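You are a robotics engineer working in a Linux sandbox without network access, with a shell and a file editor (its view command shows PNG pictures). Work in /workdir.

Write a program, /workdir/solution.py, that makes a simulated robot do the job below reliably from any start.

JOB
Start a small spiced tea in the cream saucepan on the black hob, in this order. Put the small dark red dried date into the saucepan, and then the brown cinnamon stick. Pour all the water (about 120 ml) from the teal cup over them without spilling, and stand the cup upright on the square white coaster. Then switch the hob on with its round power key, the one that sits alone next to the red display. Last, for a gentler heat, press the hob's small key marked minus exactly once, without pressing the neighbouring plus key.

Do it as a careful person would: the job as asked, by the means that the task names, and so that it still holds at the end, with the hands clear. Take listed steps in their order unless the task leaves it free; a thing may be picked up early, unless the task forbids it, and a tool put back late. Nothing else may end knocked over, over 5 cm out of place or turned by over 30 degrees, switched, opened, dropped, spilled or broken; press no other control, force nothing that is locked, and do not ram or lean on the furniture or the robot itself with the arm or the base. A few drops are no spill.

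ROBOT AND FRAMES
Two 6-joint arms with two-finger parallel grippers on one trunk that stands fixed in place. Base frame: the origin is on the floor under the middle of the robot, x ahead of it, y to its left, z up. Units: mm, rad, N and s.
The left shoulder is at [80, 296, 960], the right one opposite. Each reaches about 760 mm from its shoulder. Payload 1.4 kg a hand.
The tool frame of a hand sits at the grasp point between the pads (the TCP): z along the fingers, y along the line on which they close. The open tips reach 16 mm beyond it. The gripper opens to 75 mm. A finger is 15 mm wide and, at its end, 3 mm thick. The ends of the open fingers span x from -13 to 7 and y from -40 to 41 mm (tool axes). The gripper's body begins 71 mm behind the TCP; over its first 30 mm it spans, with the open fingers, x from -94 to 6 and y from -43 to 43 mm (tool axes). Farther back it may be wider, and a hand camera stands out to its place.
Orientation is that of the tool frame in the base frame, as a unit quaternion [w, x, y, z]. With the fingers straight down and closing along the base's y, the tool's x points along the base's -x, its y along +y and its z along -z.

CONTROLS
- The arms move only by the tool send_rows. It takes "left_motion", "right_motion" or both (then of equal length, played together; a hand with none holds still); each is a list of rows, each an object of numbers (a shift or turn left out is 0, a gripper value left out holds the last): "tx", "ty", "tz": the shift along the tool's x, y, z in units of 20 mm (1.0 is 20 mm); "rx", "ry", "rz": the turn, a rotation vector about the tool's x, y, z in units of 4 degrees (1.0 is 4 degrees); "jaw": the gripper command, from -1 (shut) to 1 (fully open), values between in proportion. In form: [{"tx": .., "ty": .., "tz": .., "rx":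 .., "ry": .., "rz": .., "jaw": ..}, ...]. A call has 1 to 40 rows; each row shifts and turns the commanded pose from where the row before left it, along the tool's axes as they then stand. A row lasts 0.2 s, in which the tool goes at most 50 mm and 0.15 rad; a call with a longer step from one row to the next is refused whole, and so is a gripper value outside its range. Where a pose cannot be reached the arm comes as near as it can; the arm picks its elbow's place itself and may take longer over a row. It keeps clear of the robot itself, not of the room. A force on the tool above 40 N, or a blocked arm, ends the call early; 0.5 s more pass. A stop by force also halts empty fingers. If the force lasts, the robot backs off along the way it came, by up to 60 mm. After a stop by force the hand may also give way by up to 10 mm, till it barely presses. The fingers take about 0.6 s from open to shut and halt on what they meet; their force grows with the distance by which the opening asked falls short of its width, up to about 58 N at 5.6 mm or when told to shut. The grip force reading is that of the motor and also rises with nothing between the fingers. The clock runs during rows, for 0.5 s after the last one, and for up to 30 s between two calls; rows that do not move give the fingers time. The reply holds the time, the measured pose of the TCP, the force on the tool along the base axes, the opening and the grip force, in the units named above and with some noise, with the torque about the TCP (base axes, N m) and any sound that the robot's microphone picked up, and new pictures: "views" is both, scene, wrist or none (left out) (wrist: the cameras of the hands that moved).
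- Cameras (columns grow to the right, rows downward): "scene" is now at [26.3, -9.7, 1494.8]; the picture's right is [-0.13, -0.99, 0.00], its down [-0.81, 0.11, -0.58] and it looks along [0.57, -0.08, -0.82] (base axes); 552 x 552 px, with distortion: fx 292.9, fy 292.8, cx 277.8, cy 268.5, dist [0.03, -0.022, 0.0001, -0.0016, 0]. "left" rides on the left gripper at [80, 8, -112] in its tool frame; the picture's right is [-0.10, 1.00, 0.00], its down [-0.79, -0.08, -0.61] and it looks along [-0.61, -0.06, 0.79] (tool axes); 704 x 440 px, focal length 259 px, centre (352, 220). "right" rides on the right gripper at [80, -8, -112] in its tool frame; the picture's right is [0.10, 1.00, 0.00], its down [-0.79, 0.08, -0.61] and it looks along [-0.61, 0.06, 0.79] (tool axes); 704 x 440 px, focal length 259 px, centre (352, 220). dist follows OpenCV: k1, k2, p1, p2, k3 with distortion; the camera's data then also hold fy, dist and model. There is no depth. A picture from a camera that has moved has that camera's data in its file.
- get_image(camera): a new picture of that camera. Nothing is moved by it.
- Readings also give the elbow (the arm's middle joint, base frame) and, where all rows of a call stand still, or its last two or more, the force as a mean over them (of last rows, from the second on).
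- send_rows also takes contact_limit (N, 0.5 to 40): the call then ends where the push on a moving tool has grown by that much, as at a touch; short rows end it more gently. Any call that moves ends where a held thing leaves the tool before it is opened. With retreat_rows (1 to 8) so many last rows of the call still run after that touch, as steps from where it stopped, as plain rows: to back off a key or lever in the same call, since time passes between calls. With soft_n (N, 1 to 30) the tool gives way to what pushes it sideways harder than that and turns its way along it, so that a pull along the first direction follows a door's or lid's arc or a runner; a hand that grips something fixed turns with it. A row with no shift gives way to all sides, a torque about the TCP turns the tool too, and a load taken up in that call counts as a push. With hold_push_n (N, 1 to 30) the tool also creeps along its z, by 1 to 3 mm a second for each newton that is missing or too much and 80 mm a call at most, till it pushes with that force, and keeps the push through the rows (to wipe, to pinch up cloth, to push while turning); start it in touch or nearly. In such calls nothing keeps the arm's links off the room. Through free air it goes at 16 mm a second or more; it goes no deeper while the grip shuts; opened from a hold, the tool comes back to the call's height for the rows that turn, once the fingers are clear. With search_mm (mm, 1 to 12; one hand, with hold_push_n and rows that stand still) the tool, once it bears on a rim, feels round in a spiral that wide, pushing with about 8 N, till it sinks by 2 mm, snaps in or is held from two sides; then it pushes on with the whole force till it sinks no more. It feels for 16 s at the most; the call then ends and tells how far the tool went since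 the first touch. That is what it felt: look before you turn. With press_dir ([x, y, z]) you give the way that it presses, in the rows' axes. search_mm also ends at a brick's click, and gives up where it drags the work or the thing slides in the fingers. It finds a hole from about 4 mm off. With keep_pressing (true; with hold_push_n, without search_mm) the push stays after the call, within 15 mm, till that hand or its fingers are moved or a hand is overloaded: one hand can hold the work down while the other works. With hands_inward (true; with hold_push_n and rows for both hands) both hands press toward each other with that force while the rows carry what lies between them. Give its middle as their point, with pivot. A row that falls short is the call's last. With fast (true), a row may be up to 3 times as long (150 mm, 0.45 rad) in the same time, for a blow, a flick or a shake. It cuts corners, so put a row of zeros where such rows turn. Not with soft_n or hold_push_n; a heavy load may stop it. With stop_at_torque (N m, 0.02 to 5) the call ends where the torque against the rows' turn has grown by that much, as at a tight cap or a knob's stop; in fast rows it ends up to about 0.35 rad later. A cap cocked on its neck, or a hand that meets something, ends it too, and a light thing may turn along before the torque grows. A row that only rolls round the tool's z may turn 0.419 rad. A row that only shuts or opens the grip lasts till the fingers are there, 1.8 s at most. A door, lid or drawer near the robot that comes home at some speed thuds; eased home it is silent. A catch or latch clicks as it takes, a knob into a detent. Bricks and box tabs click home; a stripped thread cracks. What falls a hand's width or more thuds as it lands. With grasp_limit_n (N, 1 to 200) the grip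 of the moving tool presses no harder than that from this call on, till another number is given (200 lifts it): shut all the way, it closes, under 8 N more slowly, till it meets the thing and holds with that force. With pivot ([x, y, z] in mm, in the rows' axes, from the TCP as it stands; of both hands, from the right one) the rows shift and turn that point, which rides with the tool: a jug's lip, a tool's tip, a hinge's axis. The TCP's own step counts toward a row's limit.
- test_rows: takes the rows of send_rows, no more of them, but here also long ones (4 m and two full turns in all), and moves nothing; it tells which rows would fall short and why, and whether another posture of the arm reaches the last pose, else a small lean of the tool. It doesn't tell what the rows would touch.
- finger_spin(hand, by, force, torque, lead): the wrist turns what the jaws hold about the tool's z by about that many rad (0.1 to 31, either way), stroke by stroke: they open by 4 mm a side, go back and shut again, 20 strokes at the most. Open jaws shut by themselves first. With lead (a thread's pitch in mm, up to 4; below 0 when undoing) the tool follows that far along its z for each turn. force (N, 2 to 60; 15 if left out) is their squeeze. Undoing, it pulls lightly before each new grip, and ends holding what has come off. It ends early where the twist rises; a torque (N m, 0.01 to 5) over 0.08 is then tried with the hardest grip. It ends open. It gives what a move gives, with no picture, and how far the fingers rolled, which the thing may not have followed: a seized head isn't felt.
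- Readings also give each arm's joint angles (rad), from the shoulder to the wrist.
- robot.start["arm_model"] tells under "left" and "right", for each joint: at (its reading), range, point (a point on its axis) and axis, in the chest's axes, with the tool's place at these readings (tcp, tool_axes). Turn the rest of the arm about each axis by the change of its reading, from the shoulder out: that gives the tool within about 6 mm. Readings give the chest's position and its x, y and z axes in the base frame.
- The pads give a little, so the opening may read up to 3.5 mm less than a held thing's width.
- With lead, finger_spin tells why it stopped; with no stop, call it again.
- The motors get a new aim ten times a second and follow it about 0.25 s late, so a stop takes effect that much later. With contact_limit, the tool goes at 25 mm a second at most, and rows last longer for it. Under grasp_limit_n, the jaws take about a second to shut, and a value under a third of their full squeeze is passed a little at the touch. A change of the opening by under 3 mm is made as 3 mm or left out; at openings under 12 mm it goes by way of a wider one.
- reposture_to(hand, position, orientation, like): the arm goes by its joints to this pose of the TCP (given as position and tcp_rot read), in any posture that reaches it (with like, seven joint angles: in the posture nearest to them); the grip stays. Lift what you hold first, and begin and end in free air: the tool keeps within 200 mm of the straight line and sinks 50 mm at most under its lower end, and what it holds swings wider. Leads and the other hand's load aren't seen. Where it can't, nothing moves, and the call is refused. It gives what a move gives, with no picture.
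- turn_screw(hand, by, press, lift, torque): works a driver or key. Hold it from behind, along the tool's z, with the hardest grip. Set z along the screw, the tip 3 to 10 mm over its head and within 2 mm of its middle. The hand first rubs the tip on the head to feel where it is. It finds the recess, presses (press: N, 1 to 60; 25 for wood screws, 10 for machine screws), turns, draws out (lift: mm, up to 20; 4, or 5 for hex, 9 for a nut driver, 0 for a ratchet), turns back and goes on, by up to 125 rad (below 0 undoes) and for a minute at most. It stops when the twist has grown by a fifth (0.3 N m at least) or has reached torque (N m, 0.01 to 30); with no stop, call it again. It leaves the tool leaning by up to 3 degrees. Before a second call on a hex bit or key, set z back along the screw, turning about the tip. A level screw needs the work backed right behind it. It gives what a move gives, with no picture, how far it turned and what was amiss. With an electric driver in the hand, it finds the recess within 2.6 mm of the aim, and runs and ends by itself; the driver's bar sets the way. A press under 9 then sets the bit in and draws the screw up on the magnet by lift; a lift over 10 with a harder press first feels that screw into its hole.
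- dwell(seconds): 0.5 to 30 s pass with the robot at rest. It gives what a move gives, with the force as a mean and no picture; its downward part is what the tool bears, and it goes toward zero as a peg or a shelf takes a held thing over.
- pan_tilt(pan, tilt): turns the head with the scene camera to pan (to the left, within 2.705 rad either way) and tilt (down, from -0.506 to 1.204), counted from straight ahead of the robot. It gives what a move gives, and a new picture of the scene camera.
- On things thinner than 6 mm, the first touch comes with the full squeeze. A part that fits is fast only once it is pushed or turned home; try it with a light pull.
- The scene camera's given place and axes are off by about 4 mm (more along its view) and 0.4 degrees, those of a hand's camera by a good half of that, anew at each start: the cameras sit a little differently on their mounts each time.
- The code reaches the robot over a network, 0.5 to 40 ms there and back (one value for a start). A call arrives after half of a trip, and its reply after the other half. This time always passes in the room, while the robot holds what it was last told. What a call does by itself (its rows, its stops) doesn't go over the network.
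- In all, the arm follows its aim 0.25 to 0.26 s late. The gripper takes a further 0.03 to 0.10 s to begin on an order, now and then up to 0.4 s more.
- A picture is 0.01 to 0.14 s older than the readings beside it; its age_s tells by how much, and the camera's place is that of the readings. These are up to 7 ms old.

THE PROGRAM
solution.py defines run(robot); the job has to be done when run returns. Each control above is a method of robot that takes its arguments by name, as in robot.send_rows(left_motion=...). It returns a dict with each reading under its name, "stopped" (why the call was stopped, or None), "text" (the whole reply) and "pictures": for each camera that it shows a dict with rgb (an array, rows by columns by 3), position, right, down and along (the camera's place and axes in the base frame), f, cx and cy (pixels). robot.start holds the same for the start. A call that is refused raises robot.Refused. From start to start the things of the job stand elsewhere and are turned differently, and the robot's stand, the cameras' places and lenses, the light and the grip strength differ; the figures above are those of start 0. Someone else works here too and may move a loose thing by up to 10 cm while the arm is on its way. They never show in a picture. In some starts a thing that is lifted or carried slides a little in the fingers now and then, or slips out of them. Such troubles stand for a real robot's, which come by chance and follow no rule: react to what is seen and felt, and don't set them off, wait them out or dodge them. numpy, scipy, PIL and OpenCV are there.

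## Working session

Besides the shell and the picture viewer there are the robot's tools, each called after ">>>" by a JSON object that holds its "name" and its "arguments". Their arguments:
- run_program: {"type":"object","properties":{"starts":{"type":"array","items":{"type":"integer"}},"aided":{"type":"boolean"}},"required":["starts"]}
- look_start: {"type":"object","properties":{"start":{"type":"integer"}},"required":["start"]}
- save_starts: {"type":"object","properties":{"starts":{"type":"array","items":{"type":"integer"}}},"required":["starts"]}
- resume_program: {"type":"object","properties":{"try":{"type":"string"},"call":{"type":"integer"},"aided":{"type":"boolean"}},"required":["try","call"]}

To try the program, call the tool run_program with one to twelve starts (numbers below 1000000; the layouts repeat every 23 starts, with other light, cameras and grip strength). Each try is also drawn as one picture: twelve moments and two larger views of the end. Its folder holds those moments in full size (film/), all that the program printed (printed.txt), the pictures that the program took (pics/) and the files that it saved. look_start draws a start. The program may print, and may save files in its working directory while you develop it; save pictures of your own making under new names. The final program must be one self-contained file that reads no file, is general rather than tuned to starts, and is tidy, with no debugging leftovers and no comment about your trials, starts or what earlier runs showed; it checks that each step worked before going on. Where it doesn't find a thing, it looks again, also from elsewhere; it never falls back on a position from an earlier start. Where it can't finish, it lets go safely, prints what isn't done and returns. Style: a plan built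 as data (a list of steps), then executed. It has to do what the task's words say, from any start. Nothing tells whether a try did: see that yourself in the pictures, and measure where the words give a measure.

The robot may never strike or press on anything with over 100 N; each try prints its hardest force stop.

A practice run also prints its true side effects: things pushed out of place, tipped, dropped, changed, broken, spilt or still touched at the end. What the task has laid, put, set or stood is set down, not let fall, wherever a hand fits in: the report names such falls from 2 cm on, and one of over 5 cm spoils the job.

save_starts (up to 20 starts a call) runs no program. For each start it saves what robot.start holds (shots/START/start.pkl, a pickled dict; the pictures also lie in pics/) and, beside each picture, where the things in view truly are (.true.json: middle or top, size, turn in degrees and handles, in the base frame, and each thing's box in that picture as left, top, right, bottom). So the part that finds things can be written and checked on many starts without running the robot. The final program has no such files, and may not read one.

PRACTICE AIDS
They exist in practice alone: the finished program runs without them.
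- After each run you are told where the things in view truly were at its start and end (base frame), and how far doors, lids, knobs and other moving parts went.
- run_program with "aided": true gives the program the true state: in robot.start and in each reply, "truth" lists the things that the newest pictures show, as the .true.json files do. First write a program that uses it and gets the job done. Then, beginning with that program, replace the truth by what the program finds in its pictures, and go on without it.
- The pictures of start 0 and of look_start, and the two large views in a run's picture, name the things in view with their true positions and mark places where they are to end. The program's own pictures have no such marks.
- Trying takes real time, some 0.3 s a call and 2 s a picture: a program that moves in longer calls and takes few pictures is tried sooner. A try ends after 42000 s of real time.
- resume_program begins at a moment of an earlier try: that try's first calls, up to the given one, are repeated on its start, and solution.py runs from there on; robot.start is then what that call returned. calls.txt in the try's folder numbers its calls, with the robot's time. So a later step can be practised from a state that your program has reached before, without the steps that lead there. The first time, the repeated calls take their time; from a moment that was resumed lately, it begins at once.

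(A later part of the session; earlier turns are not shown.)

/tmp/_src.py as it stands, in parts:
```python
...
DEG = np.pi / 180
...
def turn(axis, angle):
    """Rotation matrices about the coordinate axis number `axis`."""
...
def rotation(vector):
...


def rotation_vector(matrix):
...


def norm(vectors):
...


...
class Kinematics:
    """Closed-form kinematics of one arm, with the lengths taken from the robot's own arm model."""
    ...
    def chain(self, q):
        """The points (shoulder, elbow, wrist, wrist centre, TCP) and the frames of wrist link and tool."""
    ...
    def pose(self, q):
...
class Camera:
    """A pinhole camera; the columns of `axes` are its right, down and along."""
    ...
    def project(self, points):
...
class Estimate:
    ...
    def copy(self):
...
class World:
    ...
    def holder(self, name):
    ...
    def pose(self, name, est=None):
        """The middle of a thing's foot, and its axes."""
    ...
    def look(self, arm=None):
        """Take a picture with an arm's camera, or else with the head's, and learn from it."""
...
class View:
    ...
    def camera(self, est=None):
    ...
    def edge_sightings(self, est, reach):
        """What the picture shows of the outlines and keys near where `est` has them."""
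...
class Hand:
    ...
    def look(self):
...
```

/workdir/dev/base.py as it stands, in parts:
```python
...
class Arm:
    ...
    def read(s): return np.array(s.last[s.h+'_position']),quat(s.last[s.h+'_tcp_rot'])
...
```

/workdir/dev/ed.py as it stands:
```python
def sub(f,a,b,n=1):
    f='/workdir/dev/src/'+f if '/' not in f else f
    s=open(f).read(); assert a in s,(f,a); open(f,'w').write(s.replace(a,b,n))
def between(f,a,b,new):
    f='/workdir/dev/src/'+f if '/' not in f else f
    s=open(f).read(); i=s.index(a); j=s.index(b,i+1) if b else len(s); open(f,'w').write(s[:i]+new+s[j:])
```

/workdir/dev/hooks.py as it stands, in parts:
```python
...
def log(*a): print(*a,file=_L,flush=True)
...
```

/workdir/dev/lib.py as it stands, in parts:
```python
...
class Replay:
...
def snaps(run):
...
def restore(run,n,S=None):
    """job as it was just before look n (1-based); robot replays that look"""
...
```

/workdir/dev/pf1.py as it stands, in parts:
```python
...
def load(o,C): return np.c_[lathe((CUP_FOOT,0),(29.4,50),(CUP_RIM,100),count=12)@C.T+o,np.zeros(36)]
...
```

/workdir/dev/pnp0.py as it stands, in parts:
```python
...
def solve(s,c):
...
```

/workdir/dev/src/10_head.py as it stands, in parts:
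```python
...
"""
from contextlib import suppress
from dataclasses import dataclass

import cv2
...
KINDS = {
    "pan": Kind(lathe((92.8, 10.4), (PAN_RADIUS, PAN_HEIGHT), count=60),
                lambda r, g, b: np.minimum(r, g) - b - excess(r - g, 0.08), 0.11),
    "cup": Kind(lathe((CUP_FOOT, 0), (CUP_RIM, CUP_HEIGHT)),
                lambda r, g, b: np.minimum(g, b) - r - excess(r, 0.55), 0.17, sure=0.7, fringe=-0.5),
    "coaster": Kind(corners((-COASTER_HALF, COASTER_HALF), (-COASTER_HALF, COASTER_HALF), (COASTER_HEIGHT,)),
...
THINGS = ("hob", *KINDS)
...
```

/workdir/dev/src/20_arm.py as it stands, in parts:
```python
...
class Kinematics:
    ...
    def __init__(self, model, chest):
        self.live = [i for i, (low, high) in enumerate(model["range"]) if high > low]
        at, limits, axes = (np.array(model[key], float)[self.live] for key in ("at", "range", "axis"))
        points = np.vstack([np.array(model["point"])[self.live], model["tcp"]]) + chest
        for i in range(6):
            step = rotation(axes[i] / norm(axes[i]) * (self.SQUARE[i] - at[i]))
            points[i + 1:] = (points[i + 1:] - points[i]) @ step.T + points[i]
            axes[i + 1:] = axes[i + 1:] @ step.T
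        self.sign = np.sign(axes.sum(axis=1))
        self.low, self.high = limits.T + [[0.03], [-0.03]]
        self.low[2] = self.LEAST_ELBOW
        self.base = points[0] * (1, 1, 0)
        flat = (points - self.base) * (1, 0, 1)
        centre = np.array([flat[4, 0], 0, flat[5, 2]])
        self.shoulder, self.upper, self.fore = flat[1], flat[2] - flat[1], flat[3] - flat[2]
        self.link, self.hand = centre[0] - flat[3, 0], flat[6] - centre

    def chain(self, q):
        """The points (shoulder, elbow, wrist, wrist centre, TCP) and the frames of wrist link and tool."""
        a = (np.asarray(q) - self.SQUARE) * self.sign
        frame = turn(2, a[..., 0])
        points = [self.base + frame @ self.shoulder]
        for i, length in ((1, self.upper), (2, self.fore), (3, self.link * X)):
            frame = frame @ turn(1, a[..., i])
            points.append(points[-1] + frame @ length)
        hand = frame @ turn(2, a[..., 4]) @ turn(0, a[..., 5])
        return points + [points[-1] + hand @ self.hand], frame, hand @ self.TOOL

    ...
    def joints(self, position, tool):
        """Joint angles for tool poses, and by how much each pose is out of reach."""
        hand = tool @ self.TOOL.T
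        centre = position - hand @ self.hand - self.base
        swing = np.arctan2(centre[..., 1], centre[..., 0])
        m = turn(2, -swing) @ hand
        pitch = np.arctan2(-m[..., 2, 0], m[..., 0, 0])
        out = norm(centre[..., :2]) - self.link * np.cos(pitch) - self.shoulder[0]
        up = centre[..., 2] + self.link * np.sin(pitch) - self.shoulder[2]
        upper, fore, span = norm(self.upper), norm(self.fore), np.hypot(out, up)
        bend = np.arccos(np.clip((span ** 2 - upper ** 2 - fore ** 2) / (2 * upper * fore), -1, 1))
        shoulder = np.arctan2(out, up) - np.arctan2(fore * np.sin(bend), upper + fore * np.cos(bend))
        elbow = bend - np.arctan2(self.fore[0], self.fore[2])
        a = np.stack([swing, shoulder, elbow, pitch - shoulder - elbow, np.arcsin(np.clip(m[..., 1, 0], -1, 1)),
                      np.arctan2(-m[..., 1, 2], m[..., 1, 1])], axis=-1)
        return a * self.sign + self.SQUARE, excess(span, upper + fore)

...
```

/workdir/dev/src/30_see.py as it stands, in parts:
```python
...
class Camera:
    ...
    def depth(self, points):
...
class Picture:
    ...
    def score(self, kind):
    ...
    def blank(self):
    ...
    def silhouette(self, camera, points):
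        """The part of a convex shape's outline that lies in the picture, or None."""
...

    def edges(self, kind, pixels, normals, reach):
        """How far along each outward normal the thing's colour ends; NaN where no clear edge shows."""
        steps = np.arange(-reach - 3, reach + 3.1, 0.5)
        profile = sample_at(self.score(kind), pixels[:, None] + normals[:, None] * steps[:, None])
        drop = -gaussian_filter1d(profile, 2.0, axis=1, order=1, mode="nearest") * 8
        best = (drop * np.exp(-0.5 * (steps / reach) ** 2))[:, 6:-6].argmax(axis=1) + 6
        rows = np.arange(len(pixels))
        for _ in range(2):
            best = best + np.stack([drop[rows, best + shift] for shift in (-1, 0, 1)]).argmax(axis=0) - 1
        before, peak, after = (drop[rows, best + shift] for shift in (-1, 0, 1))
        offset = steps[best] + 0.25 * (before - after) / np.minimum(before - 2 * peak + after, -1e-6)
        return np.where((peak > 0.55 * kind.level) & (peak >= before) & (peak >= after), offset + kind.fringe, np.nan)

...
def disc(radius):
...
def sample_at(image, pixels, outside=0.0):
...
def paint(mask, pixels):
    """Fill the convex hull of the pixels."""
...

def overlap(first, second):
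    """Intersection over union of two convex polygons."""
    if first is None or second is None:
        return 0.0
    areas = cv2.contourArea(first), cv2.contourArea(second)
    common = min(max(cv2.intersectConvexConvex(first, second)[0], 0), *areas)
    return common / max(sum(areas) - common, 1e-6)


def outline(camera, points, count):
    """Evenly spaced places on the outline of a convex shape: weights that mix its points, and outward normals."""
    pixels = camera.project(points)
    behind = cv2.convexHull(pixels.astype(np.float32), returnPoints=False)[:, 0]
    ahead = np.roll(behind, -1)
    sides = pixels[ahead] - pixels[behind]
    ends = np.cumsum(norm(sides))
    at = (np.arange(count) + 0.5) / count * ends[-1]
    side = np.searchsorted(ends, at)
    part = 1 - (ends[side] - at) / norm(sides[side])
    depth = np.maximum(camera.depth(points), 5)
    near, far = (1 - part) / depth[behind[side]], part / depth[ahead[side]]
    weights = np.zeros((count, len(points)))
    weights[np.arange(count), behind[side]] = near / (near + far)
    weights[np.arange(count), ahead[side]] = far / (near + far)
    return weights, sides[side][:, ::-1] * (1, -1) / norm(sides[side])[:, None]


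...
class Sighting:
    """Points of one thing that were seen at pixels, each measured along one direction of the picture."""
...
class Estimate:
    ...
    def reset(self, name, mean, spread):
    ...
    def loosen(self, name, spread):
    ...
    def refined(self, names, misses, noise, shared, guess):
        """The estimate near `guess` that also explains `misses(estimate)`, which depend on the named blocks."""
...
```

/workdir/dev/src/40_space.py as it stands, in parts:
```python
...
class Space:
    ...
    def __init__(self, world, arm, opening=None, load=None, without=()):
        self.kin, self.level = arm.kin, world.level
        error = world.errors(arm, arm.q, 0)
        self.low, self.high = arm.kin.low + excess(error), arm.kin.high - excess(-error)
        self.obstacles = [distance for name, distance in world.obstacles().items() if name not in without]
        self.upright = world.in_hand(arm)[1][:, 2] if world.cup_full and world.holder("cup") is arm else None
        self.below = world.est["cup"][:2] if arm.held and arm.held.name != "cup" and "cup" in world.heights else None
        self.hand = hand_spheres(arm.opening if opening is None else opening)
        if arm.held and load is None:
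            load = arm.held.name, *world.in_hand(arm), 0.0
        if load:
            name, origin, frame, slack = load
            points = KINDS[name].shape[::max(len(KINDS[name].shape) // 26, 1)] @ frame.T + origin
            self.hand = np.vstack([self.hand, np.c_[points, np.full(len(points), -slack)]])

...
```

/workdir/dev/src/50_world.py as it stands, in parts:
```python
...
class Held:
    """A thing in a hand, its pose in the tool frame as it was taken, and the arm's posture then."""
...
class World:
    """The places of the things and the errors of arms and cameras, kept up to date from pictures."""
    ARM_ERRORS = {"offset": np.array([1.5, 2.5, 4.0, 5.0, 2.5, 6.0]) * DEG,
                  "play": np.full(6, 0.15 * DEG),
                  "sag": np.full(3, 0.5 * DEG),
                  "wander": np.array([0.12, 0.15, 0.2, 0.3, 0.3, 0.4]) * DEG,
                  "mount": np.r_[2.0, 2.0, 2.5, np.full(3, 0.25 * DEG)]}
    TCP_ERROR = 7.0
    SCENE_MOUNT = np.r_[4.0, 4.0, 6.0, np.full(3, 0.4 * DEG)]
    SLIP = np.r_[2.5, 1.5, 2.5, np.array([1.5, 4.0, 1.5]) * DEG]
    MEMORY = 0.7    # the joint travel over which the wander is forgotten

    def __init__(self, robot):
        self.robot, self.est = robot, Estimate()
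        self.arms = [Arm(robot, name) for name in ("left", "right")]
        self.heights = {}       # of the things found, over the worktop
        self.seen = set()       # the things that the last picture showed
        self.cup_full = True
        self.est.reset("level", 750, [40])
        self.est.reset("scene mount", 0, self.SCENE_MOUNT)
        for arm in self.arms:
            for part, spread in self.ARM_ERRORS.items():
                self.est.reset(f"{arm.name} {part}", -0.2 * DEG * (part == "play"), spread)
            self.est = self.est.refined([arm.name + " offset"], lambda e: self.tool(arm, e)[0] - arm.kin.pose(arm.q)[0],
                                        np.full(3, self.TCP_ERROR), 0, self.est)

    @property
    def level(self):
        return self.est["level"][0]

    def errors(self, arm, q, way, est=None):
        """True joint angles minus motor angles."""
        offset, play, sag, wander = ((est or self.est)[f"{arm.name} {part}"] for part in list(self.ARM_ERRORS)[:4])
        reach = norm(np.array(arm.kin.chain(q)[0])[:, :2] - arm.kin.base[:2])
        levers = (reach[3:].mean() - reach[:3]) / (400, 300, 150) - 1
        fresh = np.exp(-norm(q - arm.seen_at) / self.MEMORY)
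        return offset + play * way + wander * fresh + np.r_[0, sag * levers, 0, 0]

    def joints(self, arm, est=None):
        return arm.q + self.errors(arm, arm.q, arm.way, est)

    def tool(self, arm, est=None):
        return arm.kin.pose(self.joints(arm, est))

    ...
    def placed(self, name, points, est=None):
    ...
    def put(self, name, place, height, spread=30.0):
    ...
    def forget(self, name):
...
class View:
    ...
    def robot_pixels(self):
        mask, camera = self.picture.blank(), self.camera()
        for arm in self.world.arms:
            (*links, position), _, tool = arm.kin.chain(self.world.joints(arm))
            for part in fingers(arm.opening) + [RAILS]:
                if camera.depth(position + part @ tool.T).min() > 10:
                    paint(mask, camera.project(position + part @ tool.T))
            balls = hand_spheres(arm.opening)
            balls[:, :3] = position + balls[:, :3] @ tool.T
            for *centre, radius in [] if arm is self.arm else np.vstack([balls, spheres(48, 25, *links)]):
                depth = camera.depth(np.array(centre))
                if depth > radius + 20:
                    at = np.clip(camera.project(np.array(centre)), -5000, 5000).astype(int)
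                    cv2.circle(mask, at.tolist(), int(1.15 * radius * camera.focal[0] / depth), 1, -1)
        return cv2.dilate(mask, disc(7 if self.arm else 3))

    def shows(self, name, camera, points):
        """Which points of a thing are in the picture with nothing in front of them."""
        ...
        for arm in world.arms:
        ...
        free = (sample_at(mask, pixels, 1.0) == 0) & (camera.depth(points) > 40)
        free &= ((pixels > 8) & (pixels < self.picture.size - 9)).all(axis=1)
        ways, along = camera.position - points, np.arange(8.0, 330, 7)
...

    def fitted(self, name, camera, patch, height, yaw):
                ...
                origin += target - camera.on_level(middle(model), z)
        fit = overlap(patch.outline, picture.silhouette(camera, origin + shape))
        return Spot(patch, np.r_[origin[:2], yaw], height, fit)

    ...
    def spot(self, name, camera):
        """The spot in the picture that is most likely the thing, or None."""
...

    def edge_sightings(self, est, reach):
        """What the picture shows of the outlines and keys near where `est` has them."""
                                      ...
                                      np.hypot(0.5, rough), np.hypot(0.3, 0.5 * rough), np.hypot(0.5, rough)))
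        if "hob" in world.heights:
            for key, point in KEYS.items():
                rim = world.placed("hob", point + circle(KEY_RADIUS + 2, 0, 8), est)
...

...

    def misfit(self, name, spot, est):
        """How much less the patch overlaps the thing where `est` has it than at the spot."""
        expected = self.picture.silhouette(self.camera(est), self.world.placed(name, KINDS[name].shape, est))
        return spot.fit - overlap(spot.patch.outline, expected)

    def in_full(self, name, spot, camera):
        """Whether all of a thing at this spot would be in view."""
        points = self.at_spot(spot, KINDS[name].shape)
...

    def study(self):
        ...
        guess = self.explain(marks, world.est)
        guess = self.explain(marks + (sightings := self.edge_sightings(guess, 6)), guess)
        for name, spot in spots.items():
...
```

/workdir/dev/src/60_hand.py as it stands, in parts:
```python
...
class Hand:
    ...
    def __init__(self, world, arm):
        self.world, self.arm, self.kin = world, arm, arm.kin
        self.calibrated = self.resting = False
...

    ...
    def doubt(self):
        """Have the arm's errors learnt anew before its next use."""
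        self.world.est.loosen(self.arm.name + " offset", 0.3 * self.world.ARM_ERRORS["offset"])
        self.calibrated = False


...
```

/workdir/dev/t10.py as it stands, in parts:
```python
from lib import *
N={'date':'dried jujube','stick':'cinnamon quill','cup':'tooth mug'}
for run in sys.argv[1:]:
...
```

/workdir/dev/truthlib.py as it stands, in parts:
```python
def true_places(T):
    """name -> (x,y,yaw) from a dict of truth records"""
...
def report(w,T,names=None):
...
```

```bash
cd /workdir/dev; cat > t12.py <<'E'
# per-look true camera poses (PnP on true places) with information
from t11 import *
def pnp(st,cam,sg,pts):
    def res(x):
        c=Camera(cam.position+x[:3],rotation(x[3:]*DEG)@cam.axes,st.focal,st.centre)
        r=[((c.project(p)-s.pixels)*s.normals).sum(1)/s.noise*(.4 if len(p)>2 else 1) for s,p in zip(sg,pts)]
        return np.concatenate(r+[x[:3]/60,x[3:]/15])
    r=least_squares(res,np.zeros(6),loss='soft_l1'); x=r.x
    return cam.position+x[:3],rotation(x[3:]*DEG)@cam.axes,r.jac.T@r.jac,float(np.sqrt(np.mean(r.fun**2)))
import os
DB=pickle.load(open('db.pkl','rb')) if os.path.exists('db.pkl') else {}
for run in sys.argv[1:]:
    S=snaps(run); T={}
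    for n,s in enumerate(S):
        T.update({t['name']:t for t in s['reply'].get('truth',[])})
        if not s['arm']: continue
        job=restore(run,n+1,S); w=job.world
        for k in('jug','kettle'): w.heights.pop(k,0)
        v=w.look(job.arm); P=true_places(T); now=true_places(job.truth)
        sg=[x for x in v.edge_sightings(w.est,3) if not w.holder(x.name) and x.name in('hob','pan','cup','coaster') and x.name in P and norm(w.est[x.name][:2]-P[x.name][:2])<20]
        if len({x.name for x in sg})<2: continue
        pts=[]
        for x in sg:
            p=P[x.name]; yaw=w.est[x.name][2] if x.name!='hob' else p[2]
            if x.name=='coaster': yaw+=(p[2]-yaw+np.pi/4)%(np.pi/2)-np.pi/4
            pts.append(np.r_[p[:2],740+w.heights[x.name]]+x.points@turn(2,yaw).T)
        a=job.arm; pos,ax,info,rms=pnp(v.picture.stated,v.camera(),sg,pts); st=v.picture.stated
        rp,rt=a.kin.pose(a.q)
        DB.setdefault((run,a.name),{})[n+1]=dict(q=a.q.copy(),way=a.way.copy(),pos=pos,ax=ax,info=info,rms=rms,lp=rt.T@(st.position-rp),la=rt.T@st.axes,held=a.held and a.held.name)
pickle.dump(DB,open('db.pkl','wb')); print({k:len(v) for k,v in DB.items()})
E
time python3 t12.py 013_start0 013_start3 014_start10 014_start1 014_start2 014_start6 014_start17 014_start22
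cat > t13.py <<'E'
from lib import *
from scipy.optimize import minimize
DB=pickle.load(open('db.pkl','rb'))
G=dict(off1=(1,1.5),off2=(1,2.5),off3=(1,4),off4=(1,5),off5=(1,2.5),off6=(1,6),play=(6,.15),sag=(3,.5),gain=(6,1.),base=(3,10),baser=(2,.5),link=(4,3),toolr=(3,2),mountp=(3,2),mountr=(3,.25))
IDX={};k=0
for g,(n,_) in G.items(): IDX[g]=np.arange(k,k+n); k+=n
NP=k
def model(kin,d,x,dq=0):
    q=d['q']; reach=norm(np.array(kin.chain(q)[0])[:,:2]-kin.base[:2]); lev=(reach[3:].mean()-reach[:3])/(400,300,150)-1
    qt=q+(x[:6]+(x[IDX['play']]-.2)*d['way']+np.r_[0,x[IDX['sag']]*lev,0,0]+x[IDX['gain']]*(q-[0,.7,1.2,1,1.57,0]))*DEG+dq
    P,_,R=kin.chain(qt); p=P[-1]+sum(l*(b-a)/norm(b-a) for l,a,b in zip(x[IDX['link']],P,P[1:]))
    B=rotation(np.r_[x[IDX['baser']],0]*DEG); o=np.r_[kin.base[:2],900]; p=o+B@(p-o)+x[IDX['base']]; R=B@R@rotation(x[IDX['toolr']]*DEG)
    ax=R@d['la']; return p+R@d['lp']+ax@x[IDX['mountp']], ax@rotation(x[IDX['mountr']]*DEG)
def miss(kin,d,x,dq=0):
    p,a=model(kin,d,x,dq); return np.r_[p-d['pos'],rotation_vector(a@d['ax'].T)/DEG]
def linearise(key,sd):
    run,side=key; st=pickle.load(open(f'/workdir/runs/{run}/start.pkl','rb')); kin=Kinematics(st['arm_model'][side],np.array(st['chest position']))
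    D=[d for d in DB[key].values() if d['rms']<1.2]; x=np.zeros(NP)
    for it in range(2):
        m=np.concatenate([miss(kin,d,x) for d in D]); J=np.array([np.concatenate([miss(kin,d,x+1e-3*e) for d in D])-m for e in np.eye(NP)]).T/1e-3
        W=[np.array([miss(kin,d,x,1e-3*e*DEG)-miss(kin,d,x) for e in np.eye(6)]).T/1e-3 for d in D]
        N0=block_diag(*[np.linalg.inv(d['info'])+np.diag([.5,.5,.5,.03,.03,.03])**2 for d in D]); Nw=block_diag(*[w@np.diag([.12,.15,.2,.3,.3,.4])**2@w.T for w in W])
        y=J@x-m; C=J*sd**2@J.T+N0+Nw; x=sd**2*(J.T@np.linalg.solve(C,y))
    return J,y,N0,Nw,x
def sds(s): return np.concatenate([np.full(n,s[g]) for g,(n,_) in G.items()])
S0={g:v for g,(_,v) in G.items()}
L={k:linearise(k,sds(S0)) for k in DB if len(DB[k])>3}
def nll(s,w=1,n0=1):
    t=0; sd=sds(s)
    for J,y,N0,Nw,_ in L.values():
        C=J*sd**2@J.T+n0**2*N0+w**2*Nw; t+=.5*(y@np.linalg.solve(C,y)+np.linalg.slogdet(C)[1])
    return t
if __name__=='__main__':
    base=dict(S0,gain=0,base=0,baser=0,link=0,toolr=0)
    print('now',nll(base))
    for g in('gain','base','baser','link','toolr'): print('+',g,nll(dict(base,**{g:S0[g]})))
    f=lambda z:nll(dict(zip(G,np.exp(z))),*np.exp(z[-2:])); r=minimize(f,np.log(list(S0.values())+[1,1]),method='L-BFGS-B',bounds=[(-5,4)]*(len(G)+2))
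    best=dict(zip(list(G)+['wander','noise'],np.exp(r.x).round(2))); print(r.fun,{k:float(v) for k,v in best.items()})
    sd=sds(best)
    for k,(J,y,N0,Nw,_) in L.items():
        x=sd**2*(J.T@np.linalg.solve(J*sd**2@J.T+best['noise']**2*N0+best['wander']**2*Nw,y)); print(k[0][4:],k[1][0],len(y)//6,x[:6].round(1),*[g+str(x[IDX[g]].round(1)) for g in('base','link','toolr','sag') if best[g]>.2])
E
time python3 t13.py
```

```text
{('013_start0', 'left'): 13, ('013_start0', 'right'): 6, ('013_start3', 'left'): 15, ('013_start3', 'right'): 6, ('014_start10', 'left'): 15, ('014_start10', 'right'): 9, ('014_start1', 'left'): 17, ('014_start1', 'right'): 4, ('014_start2', 'left'): 6, ('014_start2', 'right'): 6, ('014_start6', 'left'): 19, ('014_start17', 'right'): 16, ('014_start22', 'left'): 16, ('014_start22', 'right'): 6}
now 1054.2140200267818
+ gain 984.9746949351542
+ base 760.7147598661954
+ baser 973.7116307198038
+ link 963.5046197710436
+ toolr 1092.4832144026543
380.12251826936017 {'off1': 0.39, 'off2': 0.87, 'off3': 0.73, 'off4': 3.12, 'off5': 1.3, 'off6': 3.91, 'play': 0.16, 'sag': 0.54, 'gain': 0.07, 'base': 8.22, 'baser': 0.86, 'link': 1.82, 'toolr': 0.01, 'mountp': 1.26, 'mountr': 0.18, 'wander': 0.23, 'noise': 0.59}
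start0 l 13 [ 0.3  1.2 -0.1  2.8  0.3 -1.1] base[11.1  0.8 -1.8] link[-1.3  1.   0.   2.3] sag[ 0.4 -0.1  0.5]
start0 r 6 [ 0.   0.   0.  -1.8  0.1 -2. ] base[-11.3  -0.3  -3.4] link[0.6 0.1 0.3 0.7] sag[ 0.  -0.  -0.1]
start3 l 15 [0.4 0.1 0.4 1.  1.2 8.5] base[ 3.9  4.6 -0.6] link[ 1.1  1.  -0.7  0.9] sag[0.  0.1 0.5]
start3 r 6 [ 0.   0.1  0.1 -0.2 -0.4  0.3] base[-2.3 -2.4 -6. ] link[ 0.2 -0.7  0.1  0.6] sag[ 0.4  0.1 -0.1]
start10 l 15 [ 0.3 -0.4  0.9  0.9  1.1 -1.4] base[ 1.2 -3.3 -1.8] link[ 1.7  1.9  0.5 -0.3] sag[0.5 0.3 0.5]
start10 r 9 [-0.7  0.1 -0.6  2.9 -2.4 -0.6] base[ 6.5 -5.8 -6.8] link[ 0.6 -0.2 -0.5  0. ] sag[1.  0.2 0.1]
start1 l 17 [-0.3  1.4 -0.2  4.7 -2.4 -7.9] base[20.3 -0.9 -6.6] link[-1.  -1.1 -2.4 -4.3] sag[0.7 0.1 0.4]
start1 r 4 [0.1 0.1 0.1 2.  1.1 5.7] base[ 5.  -1.1 -2.4] link[0.3 0.1 0.4 1.5] sag[ 0.2 -0.  -0.2]
start2 l 6 [ 0.4  0.1 -0.   2.6  1.6 -1.5] base[ 2.6 -2.   1.3] link[ 0.1  0.4 -0.4  0.3] sag[0.  0.  0.2]
start2 r 6 [-0.   0.8 -1.5 -5.8 -0.3  1.4] base[-29.6  -4.9  -4.6] link[-3.7  0.2 -1.5 -0.6] sag[0.2 0.  0.4]
start6 l 19 [-0.5  0.8 -0.4  3.4 -1.3  1.1] base[9.2 2.8 1.2] link[ 0.3  1.8  2.1 -0.1] sag[0.4 0.3 0.6]
start17 r 16 [0.2 0.5 0.3 1.9 0.1 1.3] base[ 7.  -1.4 -6.3] link[ 1.1  0.8 -0.2 -2.3] sag[ 0.5 -0.5  0.5]
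start22 l 16 [0.5 1.3 0.  4.9 1.7 5.2] base[18.7  3.1 -1.6] link[-1.1  1.3  1.4  0.1] sag[0.2 0.6 0.3]
start22 r 6 [-0.4 -0.2 -0.  -2.7 -0.8  1.6] base[-13.3  -3.3  -2.1] link[ 0.1 -0.5  0.  -0.2] sag[ 0.3  0.  -0. ]
real	0m52.373s
user	1m22.750s
sys	0m0.600s

real	0m5.378s
user	0m6.998s
sys	0m0.055s
```

```bash
cd /workdir/dev; cat > t14.py <<'E'
import re
src=open('t13.py').read()
src=src.replace("+x[IDX['base']];","+x[IDX['base']]-K*(kin.pose(kin.q0+x[:6]*DEG)[0]-kin.pose(kin.q0)[0]);")
src=src.replace("    D=[d for d in DB[key]","    kin.q0=np.array(st[side+'_joint angles'])[kin.live]\n    D=[d for d in DB[key]")
src=src.replace("base=(3,10)","base=(3,4)").replace("off2=(1,2.5),off3=(1,4)","off2=(1,1),off3=(1,1)").replace("    for g in('gain'","    for g in () and ('gain'")
import sys; K=float(sys.argv[1]); 
if len(sys.argv)>2: src=src[:src.index("    sd=sds(best)")]
exec(src)
E
python3 t14.py 0.8 q; python3 t14.py 1.2 q; python3 t14.py 1
```

```text
now 753.38135581952
345.8323518228365 {'off1': 0.4, 'off2': 0.65, 'off3': 0.87, 'off4': 3.15, 'off5': 1.31, 'off6': 3.91, 'play': 0.16, 'sag': 0.58, 'gain': 0.08, 'base': 3.1, 'baser': 0.78, 'link': 1.75, 'toolr': 0.01, 'mountp': 1.24, 'mountr': 0.17, 'wander': 0.23, 'noise': 0.6}
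now 869.6019553466829
354.63978863722014 {'off1': 0.42, 'off2': 0.49, 'off3': 0.43, 'off4': 3.21, 'off5': 1.32, 'off6': 3.91, 'play': 0.16, 'sag': 0.6, 'gain': 0.05, 'base': 3.9, 'baser': 0.75, 'link': 1.62, 'toolr': 0.01, 'mountp': 1.33, 'mountr': 0.18, 'wander': 0.23, 'noise': 0.61}
now 805.7233054655462
346.8459330382841 {'off1': 0.42, 'off2': 0.48, 'off3': 0.53, 'off4': 3.23, 'off5': 1.32, 'off6': 3.9, 'play': 0.16, 'sag': 0.6, 'gain': 0.06, 'base': 3.1, 'baser': 0.74, 'link': 1.65, 'toolr': 0.01, 'mountp': 1.3, 'mountr': 0.18, 'wander': 0.23, 'noise': 0.61}
start0 l 13 [ 0.4  0.5  0.1  2.9  0.3 -1. ] base[-1.   2.9 -3.1] link[-1.7  0.8 -0.   1.9] sag[ 0.7 -0.3  0.6]
start0 r 6 [ 0.   0.  -0.2 -1.9  0.1 -2. ] base[-2.3 -2.  -2.5] link[-0.2 -0.2  0.6  0.7] sag[ 0.2 -0.1 -0.2]
start3 l 15 [0.4 0.  0.3 1.  1.2 8.5] base[-1.2  0.3 -1.2] link[ 0.8  0.7 -0.6  0.8] sag[0.1 0.1 0.5]
start3 r 6 [ 0.1  0.  -0.1 -0.1 -0.4  0.3] base[-1.3 -1.  -3.8] link[-0.7 -0.7  0.7  0.9] sag[ 0.6  0.  -0.1]
start10 l 15 [ 0.3 -0.2  0.7  0.9  1.1 -1.4] base[-5.2  0.6 -1.4] link[ 1.1  1.5  0.3 -0.2] sag[0.5 0.2 0.4]
start10 r 9 [-0.7 -0.1 -0.6  2.9 -2.4 -0.6] base[-1.7 -2.6 -1.7] link[ 0.1 -0.3 -0.3 -0.1] sag[1.1 0.2 0. ]
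start1 l 17 [-0.3  0.5 -0.1  4.9 -2.4 -7.9] base[ 0.3  3.7 -4.5] link[-1.9 -1.3 -1.8 -4. ] sag[ 1.  -0.2  0.6]
start1 r 4 [ 0.2  0.  -0.1  1.9  1.   5.8] base[-1.5  0.9 -0.5] link[-0.  -0.3  0.2  1.2] sag[ 0.3 -0.  -0.3]
start2 l 6 [ 0.5  0.  -0.2  2.7  1.7 -1.4] base[-3.9  2.8  0.9] link[-0.9 -0.4 -0.9 -0.2] sag[-0.  -0.  -0.1]
start2 r 6 [-0.1  0.2 -1.  -6.2 -0.4  1.4] base[-0.5 -3.4 -2.7] link[-3.   0.5 -0.6 -0.3] sag[0.2 0.  0.5]
start6 l 19 [-0.4  0.4 -0.2  3.3 -1.3  1.1] base[-2.8  2.9  1.1] link[-0.2  1.8  1.5 -0.4] sag[0.6 0.3 0.5]
start17 r 16 [0.1 0.4 0.1 2.2 0.1 1.2] base[-2.9  0.2 -6.7] link[ 0.8  0.6  0.4 -2.1] sag[ 0.6 -0.7  0.6]
start22 l 16 [0.5 0.5 0.2 4.9 1.7 5.3] base[-1.6  5.3 -2.1] link[-1.6  0.9  1.2 -0.1] sag[0.3 0.5 0.3]
start22 r 6 [-0.4 -0.1 -0.1 -2.8 -0.8  1.6] base[-1.2 -1.9 -1.2] link[-0.1 -0.5  0.2 -0.2] sag[ 0.3 -0.  -0.2]
```

```bash
cd /workdir/dev
cat > /tmp/e.py <<'E'
import sys; sys.path.insert(0,'/workdir/dev')
from ed import *
sub('10_head.py','from contextlib import suppress\n','from contextlib import suppress\nfrom copy import copy\n')
sub('20_arm.py','''        self.base = points[0] * (1, 1, 0)
''','''        self.base, self.tilt = points[0], np.eye(3)
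''')
sub('20_arm.py','''    def chain(self, q):''','''    def altered(self, shift, tilt, stretch):
        """The same arm with its base shifted and tilted, and upper arm, forearm and hand longer."""
        other = copy(self)
        other.base, other.tilt = self.base + shift, rotation([*tilt, 0])
        other.upper, other.fore, other.hand = (part * (1 + more / norm(part))
                                               for part, more in zip((self.upper, self.fore, self.hand), stretch))
        return other

    def chain(self, q):''')
sub('20_arm.py','frame = turn(2, a[..., 0])','frame = self.tilt @ turn(2, a[..., 0])')
sub('20_arm.py','''        hand = tool @ self.TOOL.T
        centre = position - hand @ self.hand - self.base''','''        hand = self.tilt.T @ tool @ self.TOOL.T
        centre = (position - self.base) @ self.tilt - hand @ self.hand''')
between('50_world.py','    ARM_ERRORS =','    SCENE_MOUNT','''    ARM_ERRORS = {"offset": np.array([0.5, 0.6, 0.7, 4.0, 1.8, 5.0]) * DEG,
                  "play": np.full(6, 0.16 * DEG),
                  "sag": np.full(3, 0.5 * DEG),
                  "wander": np.array([0.06, 0.08, 0.1, 0.15, 0.15, 0.2]) * DEG,
                  "shift": np.full(3, 40.0),
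                  "tilt": np.full(2, 0.8 * DEG),
                  "stretch": np.full(3, 2.0),
                  "mount": np.r_[1.5, 1.5, 2.0, np.full(3, 0.22 * DEG)]}
    USUAL_ERRORS = {"play": -0.2 * DEG, "sag": 0.3 * DEG}
    TCP_ERROR = 4.0     # in the posture in which the arm starts
''')
between('50_world.py','''                self.est.reset(f"{arm.name} {part}"''','    @property','''                self.est.reset(f"{arm.name} {part}", self.USUAL_ERRORS.get(part, 0), spread)
            self.est = self.est.refined([f"{arm.name} {part}" for part in ("offset", "shift", "tilt")],
                                        lambda est: self.tool(arm, est)[0] - arm.kin.pose(arm.q)[0],
                                        np.full(3, self.TCP_ERROR), 0, self.est)

''')
sub('50_world.py','''    def tool(self, arm, est=None):
        return arm.kin.pose(self.joints(arm, est))''','''    def kin(self, arm, est=None):
        """The arm's true kinematics."""
        return arm.kin.altered(*((est or self.est)[f"{arm.name} {part}"] for part in ("shift", "tilt", "stretch")))

    def tool(self, arm, est=None):
        return self.kin(arm, est).pose(self.joints(arm, est))''')
sub('50_world.py','arm.kin.chain(self.world.joints(arm))','self.world.kin(arm).chain(self.world.joints(arm))')
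sub('40_space.py','self.kin, self.level = arm.kin, world.level','self.kin, self.level = world.kin(arm), world.level')
sub('60_hand.py','self.world, self.arm, self.kin = world, arm, arm.kin','self.world, self.arm = world, arm')
sub('60_hand.py','''    @property
    def q(self):''','''    @property
    def kin(self):
        return self.world.kin(self.arm)

    @property
    def q(self):''')
sub('60_hand.py','''        self.world.est.loosen(self.arm.name + " offset", 0.3 * self.world.ARM_ERRORS["offset"])''',
'''        for part, spread in self.world.ARM_ERRORS.items():
            self.world.est.loosen(f"{self.arm.name} {part}", 0.15 * spread)''')
# moved only if the patch sticks out
between('30_see.py','def overlap(','def outline(','''def overlap(patch, shape):
    """The common area of two convex polygons, as a share of their union and as a share of the first."""
    if shape is None:
        return 0.0, 0.0
    areas = max(cv2.contourArea(patch), 1e-6), cv2.contourArea(shape)
    common = min(max(cv2.intersectConvexConvex(patch, shape)[0], 0), *areas)
    return common / (sum(areas) - common), common / areas[0]


''')
sub('50_world.py','fit = overlap(patch.outline,','fit, _ = overlap(patch.outline,')
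between('50_world.py','    def misfit(','    def in_full','''    def misfit(self, name, spot, est):
        """How far a patch speaks against the thing's place in `est`: it must fit worse there, and stick out."""
        expected = self.picture.silhouette(self.camera(est), self.world.placed(name, KINDS[name].shape, est))
        fit, inside = overlap(spot.patch.outline, expected)
        return min(spot.fit - fit, 1 - inside)

''')
E
python3 /tmp/e.py
cat > t15.py <<'E'
# sequential replay of a run's looks with the current estimator
from lib import *
N={'date':'dried jujube','stick':'cinnamon quill','cup':'tooth mug'}
def replay(run,verbose=False):
    S=snaps(run); rob=Replay(pickle.load(open(f'/workdir/runs/{run}/start.pkl','rb'))); w=World(rob); T={}; rel=[]; shifts=[]; put0=w.put; ev=[]
    for n,s in enumerate(S):
        r=dict(s['reply']); r['pictures']={k:dict(p,rgb=cv2.imdecode(p['rgb'],1)) for k,p in r['pictures'].items()}; rob.reply=r
        now={t['name']:t for t in r.get('truth',[])}; T.update(now)
        for a,d in zip(w.arms,s['arms']):
            if d['held'] and not a.held: a.held=Held(**d['held']); w.est.reset(a.held.name+' slip',0,w.SLIP)
            if a.held and not d['held']:
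                k=a.held.name; a.held=None; w.forget(k)
                if k in s['heights']:
                    m,_,b=s['est']; w.put(k,m[b[k]]+np.r_[(w.est['hob']-m[b['hob']])[:2],0],s['heights'][k])
            a.q,a.way=d['q'],d['way']
        arm=next((a for a in w.arms if a.name==s['arm']),None); b=arm and w.tool(arm)[0]; hs={k:w.est[k].copy() for k in w.heights}
        v=w.look(arm)
        ev+=[(n+1,k,int(norm(w.est[k][:2]-p[:2]))) for k,p in hs.items() if not w.holder(k) and norm(w.est[k][:2]-p[:2])>12]
        if arm: shifts.append(norm(w.tool(arm)[0]-b))
        for a in w.arms:
            if a.held and N[a.held.name] in now and 'pan' in w.heights:
                name=a.held.name; e=w.placed(name,KINDS[name].shape.mean(0))-now[N[name]]['centre']; d=np.r_[w.est['pan'][:2]-true_places(T)['pan'][:2],w.level-740]
                rel.append(e-d)
        if verbose: print(n+1,(s['arm'] or 's')[0],report(w,T,THINGS))
    print(run[4:],'held err',norm(np.array(rel)).round().astype(int),'shift med %.1f'%np.median(shifts),report(w,T,THINGS),ev)
for run in sys.argv[1:]: replay(run,len(sys.argv)==2)
E
python3 t15.py 014_start2 014_start10 014_start1 014_start6 & python3 t15.py 014_start17 014_start22 013_start0 013_start10; wait
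```

```text
start17 held err [4 6 6 6 3 2 2 1 2 4 3 2 2] shift med 0.5 z-1.9 dat? 1,3/-1 sti? 1,7/5 cup? -2,3 coa? -1,4/0 pan? -1,2 hob 0,2/0 []
start22 held err [3 3 4 2 4 5 7 1 3 1 4 2 2] shift med 1.1 z-3.2 dat? -1,-1/5 sti? -3,-7/0 cup? -0,-2 coa? -0,-2/0 pan? 0,-2 hob 0,-3/0 []
start0 held err [2 5 5 2 4 4 5 1 2 3 2 2 2 2] shift med 1.3 z+1.6 dat? 3,-1/-7 sti? 1,9/9 cup? 1,-2 coa? 1,-1/-0 pan? -0,-0 hob 1,-0/0 []
start10 held err [3 3 3 3 5 5 2 2 1 2 2 2 2 2 4 5 3 3] shift med 1.0 z-2.7 dat? 2,2/-7 sti? -1,2/0 cup? -0,1 coa? -0,1/1 pan -1,1 hob? 0,1/0 [(34, 'date', 41)]
start2 held err [ 2  3  3  3  3 21 21 16 16] shift med 2.8 z-1.5 dat 3,1/4 sti? 19,11/-48 cup 3,1 coa 2,1/-1 pan 1,-1 hob 3,1/0 [(11, 'date', 13), (23, 'stick', 14)]
start10 held err [3 3 3 4 6 6 7 6 3 2 5 2 1 3 2 1 0] shift med 1.1 z-3.3 dat? -0,2/45 sti? 8,4/5 cup 0,1 coa 1,1/0 pan? -0,1 hob 1,0/-0 []
start1 held err [3 7 5 5 7 8 2 1 2 2 2 1] shift med 1.4 z-2.1 dat? -1,0/5 sti? 3,-2/0 cup? -1,0 coa? -1,-0/-1 pan? -1,-2 hob -0,-2/-0 []
start6 held err [4 5 5 5 7 7] shift med 1.1 z-2.5 dat? 1,-3/9 sti? 1,-4/0 cup? 0,-4 coa 0,-4/-0 pan? -2,-4 hob -0,-3/0 []
```

```bash
cd /workdir/dev; sed -e "s/        if verbose: print(n+1.*/        if verbose and 10<n<24: print(n+1,(s['arm'] or 's')[0],report(w,T,THINGS),(w.est['right offset']\/DEG).round(1),w.est['right shift'].round(),(w.est['right tilt']\/DEG).round(1),w.est['right stretch'].round(),rel[-1].round())/" t15.py > /tmp/t15.py; cp /tmp/t15.py t15v.py; python3 t15v.py 014_start2
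```

```text
12 r z-0.8 dat 2,-0/2 sti? 3,-3/-0 cup 2,-2 coa? 3,-1/-1 pan 1,-1 hob 3,-2/0 [-0.1 -0.1 -0.1 -5.2 -0.   0.8] [-23.  -0.   1.] [ 0.2 -0.1] [-0.  0.  0.] [2. 1. 2.]
13 r z+0.1 dat 2,1/3 sti 3,-0/0 cup? 2,-1 coa 3,0/-1 pan 1,-0 hob 3,-1/0 [-0.  -0.  -0.  -5.4 -0.5  1.5] [-23.  -4.  -4.] [-0.4 -0.7] [-0.  0.  0.] [2. 1. 2.]
14 r z-0.3 dat? 3,2/3 sti 3,1/0 cup 4,-0 coa 3,1/-1 pan? 2,0 hob? 3,-0/0 [-0.   0.1  0.  -5.9 -0.4  1.4] [-24.  -4.  -1.] [-0.3 -0.4] [-0.  0.  1.] [2. 1. 2.]
15 r z-0.7 dat? 3,2/3 sti 3,2/0 cup 4,-0 coa 3,1/-1 pan? 2,0 hob? 3,0/-0 [-0.   0.1  0.1 -6.1 -0.5  1.4] [-25.  -4.   0.] [-0.4 -0.3] [-0.  0.  1.] [2. 1. 2.]
16 r z-1.2 dat? 3,2/3 cup 4,-0 coa 2,1/-1 pan? 1,0 hob? 3,0/-0 [-0.   0.1  0.2 -6.3 -0.5  1.5] [-25.  -5.   0.] [-0.4 -0.4] [-1.  0.  1.] [ 1.  3. -0.]
17 r z-1.2 dat? 3,2/3 cup? 4,-0 coa? 2,1/-1 pan? 1,0 hob? 3,0/-0 [-0.   0.1  0.2 -6.4 -0.5  1.5] [-25.  -5.   1.] [-0.4 -0.3] [-1.  0.  1.] [16. 13.  2.]
18 s z-1.0 dat 3,2/4 cup 3,0 coa 2,1/-1 pan 1,0 hob 3,-0/-0 [-0.   0.1  0.1 -6.4 -0.4  1.5] [-26.  -4.   1.] [-0.4 -0.3] [-1.  0.  1.] [16. 13.  3.]
19 r z-1.0 dat? 3,2/4 cup? 3,0 coa? 2,1/-1 pan? 1,0 hob? 3,-0/-0 [-0.   0.1  0.1 -6.4 -0.4  1.5] [-26.  -4.   1.] [-0.4 -0.3] [-1.  0.  1.] [13.  9. -1.]
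20 s z-0.8 dat 3,2/3 cup 3,0 coa 2,1/-1 pan 1,0 hob 3,-0/-0 [-0.   0.1  0.1 -6.4 -0.4  1.5] [-26.  -5.   0.] [-0.3 -0.3] [-1.  0.  1.] [13.  9. -1.]
21 r z-2.0 dat 2,1/2 sti? 32,2/-52 cup 4,0 coa? 2,2/-1 pan 1,-1 hob 3,0/0 [-0.3  0.5 -0.4 -6.2 -0.5  1.3] [-28.  -3.   3.] [-0.6 -0.2] [-3.  0.  0.] [13.  9. -1.]
22 s z-1.6 dat 3,1/2 sti? 32,2/-52 cup 5,-0 coa 3,1/-1 pan 2,-2 hob 4,0/-0 [-0.3  0.5 -0.4 -6.2 -0.5  1.3] [-28.  -3.   3.] [-0.5 -0.2] [-3.  0.  0.] [13.  9. -1.]
23 s z-1.7 dat 3,1/2 sti 20,11/-48 cup 4,0 coa 3,1/-1 pan 1,-1 hob 4,1/0 [-0.3  0.5 -0.4 -6.2 -0.5  1.3] [-27.  -3.   3.] [-0.5 -0.2] [-3.  0.  0.] [13.  9. -1.]
24 s z-1.5 dat 3,1/2 sti 19,10/-48 cup 4,1 coa 2,1/-1 pan 1,-1 hob 4,1/0 [-0.3  0.5 -0.4 -6.2 -0.5  1.3] [-28.  -3.   3.] [-0.5 -0.2] [-3.  0.  0.] [13.  9. -1.]
start2 held err [ 2  3  3  3  3 21 21 16 16] shift med 2.8 z-1.5 dat 3,1/4 sti? 19,11/-48 cup 3,1 coa 2,1/-1 pan 1,-1 hob 3,1/0 [(11, 'date', 13), (23, 'stick', 14)]
```

```bash
cd /workdir/dev; sed -e "s/        if verbose: print(n+1.*/        if n+1 in (17,19): im=overlay(v); cam=v.camera(); P=w.placed('pan',circle(95,76.5,90)); [cv2.circle(im,np.clip(p,-999,999).astype(int).tolist(),2,(255,0,0),-1) for p in cam.project(P[cam.depth(P)>20])]; cv2.imwrite('\/tmp\/o%d.jpg'%n,im); print(w.tool(arm)[0].round(),w.tool(arm)[1].T@(now['cinnamon quill']['centre']-w.tool(arm)[0]),w.in_hand(arm)[0])/" t15.py > t15v.py; python3 t15v.py 014_start2; cd ..; python3 dev/mont.py view/m.jpg 2 1 /tmp/o16.jpg /tmp/o18.jpg
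```

```text
[694.   1. 953.] [ 2.68428442 -0.87865385 -6.03891966] [-4.24564247  2.26048768 19.5381179 ]
[692.  -9. 900.] [-1.32272873  0.16796805 -2.2303688 ] [-4.24078917  2.25476675 19.53884493]
start2 held err [ 2  3  3  3  3 21 21 16 16] shift med 2.8 z-1.5 dat 3,1/4 sti? 19,11/-48 cup 3,1 coa 2,1/-1 pan 1,-1 hob 3,1/0 [(11, 'date', 13), (23, 'stick', 14)]
```

View /workdir/view/m.jpg

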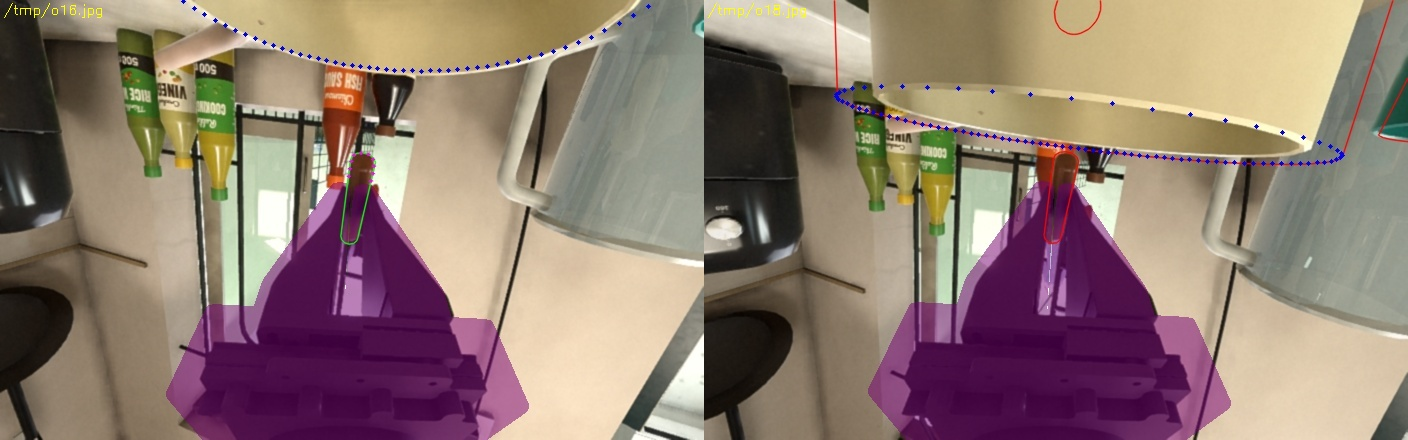

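```bash
cd /workdir/dev; cat > /tmp/e.py <<'E'
import sys; sys.path.insert(0,'/workdir/dev')
from ed import *
between('30_see.py','    def edges(self','        best = (drop','''    def edges(self, kind, pixels, normals, reach, hidden):
        """How far along each outward normal the thing's colour ends; NaN where no clear edge shows."""
        steps = np.arange(-reach - 3, reach + 3.1, 0.5)
        places = pixels[:, None] + normals[:, None] * steps[:, None]
        drop = -gaussian_filter1d(sample_at(self.score(kind), places, np.nan), 2.0, axis=1, order=1, mode="nearest") * 8
        drop = np.nan_to_num(drop) * (sample_at(hidden, places) == 0)
''')
between('50_world.py','    def shows(self','        free &= ((pixels > 8)','''    def hidden(self, name, camera):
        """The pixels that show the robot, or something that it holds other than the named thing."""
        mask = self.robot_mask
        for other in (arm.held.name for arm in self.world.arms if arm.held and arm.held.name != name):
            load = camera.project(self.world.placed(other, KINDS[other].shape))
            mask = mask | cv2.dilate(paint(self.picture.blank(), load), disc(7))
        return mask

    def shows(self, name, camera, points):
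        """Which points of a thing are in the picture with nothing in front of them."""
        world, pixels = self.world, camera.project(points)
        free = (sample_at(self.hidden(name, camera), pixels, 1.0) == 0) & (camera.depth(points) > 40)
''')
between('50_world.py','    def edge_sightings(','        if "hob" in world.heights:\n            for key','''    def edge_sightings(self, est, reach, play=0.0):
        """What the picture shows of the keys, and of outlines within `reach` pixels or `play` mm of those in `est`."""
        world, camera, found = self.world, self.camera(est), []
        for name, kind in KINDS.items():
            if name not in world.heights:
                continue
            shape = kind.shape[camera.depth(world.placed(name, kind.shape, est)) > 20]
            if len(shape) < 0.6 * len(kind.shape):
                continue
            points = world.placed(name, shape, est)
            weights, normals = outline(camera, points, 28 if camera.depth(points).min() > 70 else 70)
            free = self.shows(name, camera, weights @ points)
            if free.sum() < 6:
                continue
            weights, normals, pixels = weights[free], normals[free], camera.project(weights[free] @ points)
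            scale = camera.focal[0] / camera.depth(weights @ points).mean()
            rough, loose = kind.rough * scale, play * scale * (not world.holder(name))
            offsets = self.picture.edges(kind, pixels, normals, np.ceil(max(reach + rough, loose)),
                                         self.hidden(name, camera))
            clear = np.isfinite(offsets)
            if clear.mean() > 0.6 and clear.sum() >= 6:
                pixels = pixels + normals * offsets[:, None]
                found.append(Sighting(name, weights[clear] @ shape, pixels[clear], normals[clear],
                                      np.hypot(0.5, rough), np.hypot(0.3, 0.5 * rough), np.hypot(0.5, rough)))
''')
sub('50_world.py','self.edge_sightings(guess, 6)), guess)','self.edge_sightings(guess, 6, 10)), guess)')
E
python3 /tmp/e.py
python3 t15.py 014_start2 014_start10 014_start1 014_start6 & python3 t15.py 014_start17 014_start22 013_start0 013_start10; wait
```

```text
start17 held err [3 6 6 7 3 2 2 1 2 4 3 2 1] shift med 0.5 z-2.3 dat? 1,3/-1 sti? 1,7/5 cup? -2,3 coa? -2,4/0 pan? -1,2 hob 0,2/0 []
start22 held err [3 1 3 2 3 5 5 1 4 2 4 2 2] shift med 1.1 z-3.4 dat? 0,-1/5 sti? -1,-8/-0 cup? 0,-3 coa? 0,-2/0 pan? 1,-3 hob 1,-3/0 []
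start0 held err [2 3 3 4 3 5 5 1 3 4 3 2 2 1] shift med 1.4 z+1.2 dat? 4,-1/-7 sti? 2,9/10 cup? 1,-1 coa? 1,-1/-0 pan? 0,-0 hob 1,-0/0 []
start10 held err [3 2 4 3 5 5 2 2 1 3 3 2 3 3 4 5 3 3] shift med 0.9 z-3.5 dat? 3,2/-9 sti? -0,2/0 cup? 0,1 coa? -0,1/1 pan -0,1 hob? 1,1/0 [(34, 'date', 41)]
start2 held err [ 2  5  5  2  3 19 19 13 13] shift med 2.8 z-2.0 dat 4,1/4 sti? 20,11/-48 cup 4,1 coa 2,2/-1 pan 2,-1 hob 3,1/0 [(11, 'date', 14), (23, 'stick', 14)]
start10 held err [2 3 3 4 5 6 7 6 2 2 5 1 1 4 2 0 0] shift med 1.2 z-3.5 dat? -1,1/40 sti? 9,4/4 cup 0,1 coa 0,1/0 pan? -0,1 hob 1,1/-0 []
start1 held err [3 5 4 4 6 7 2 2 3 2 2 2] shift med 1.4 z-2.0 dat? 0,-0/5 sti? 3,-2/1 cup? -0,-0 coa? -1,-0/-1 pan? -1,-2 hob -0,-2/-0 []
start6 held err [4 6 4 5 6 6] shift med 1.2 z-2.7 dat? 1,-3/9 sti? 1,-3/0 cup? 1,-4 coa 0,-3/-0 pan? -2,-3 hob 0,-3/-0 []
```

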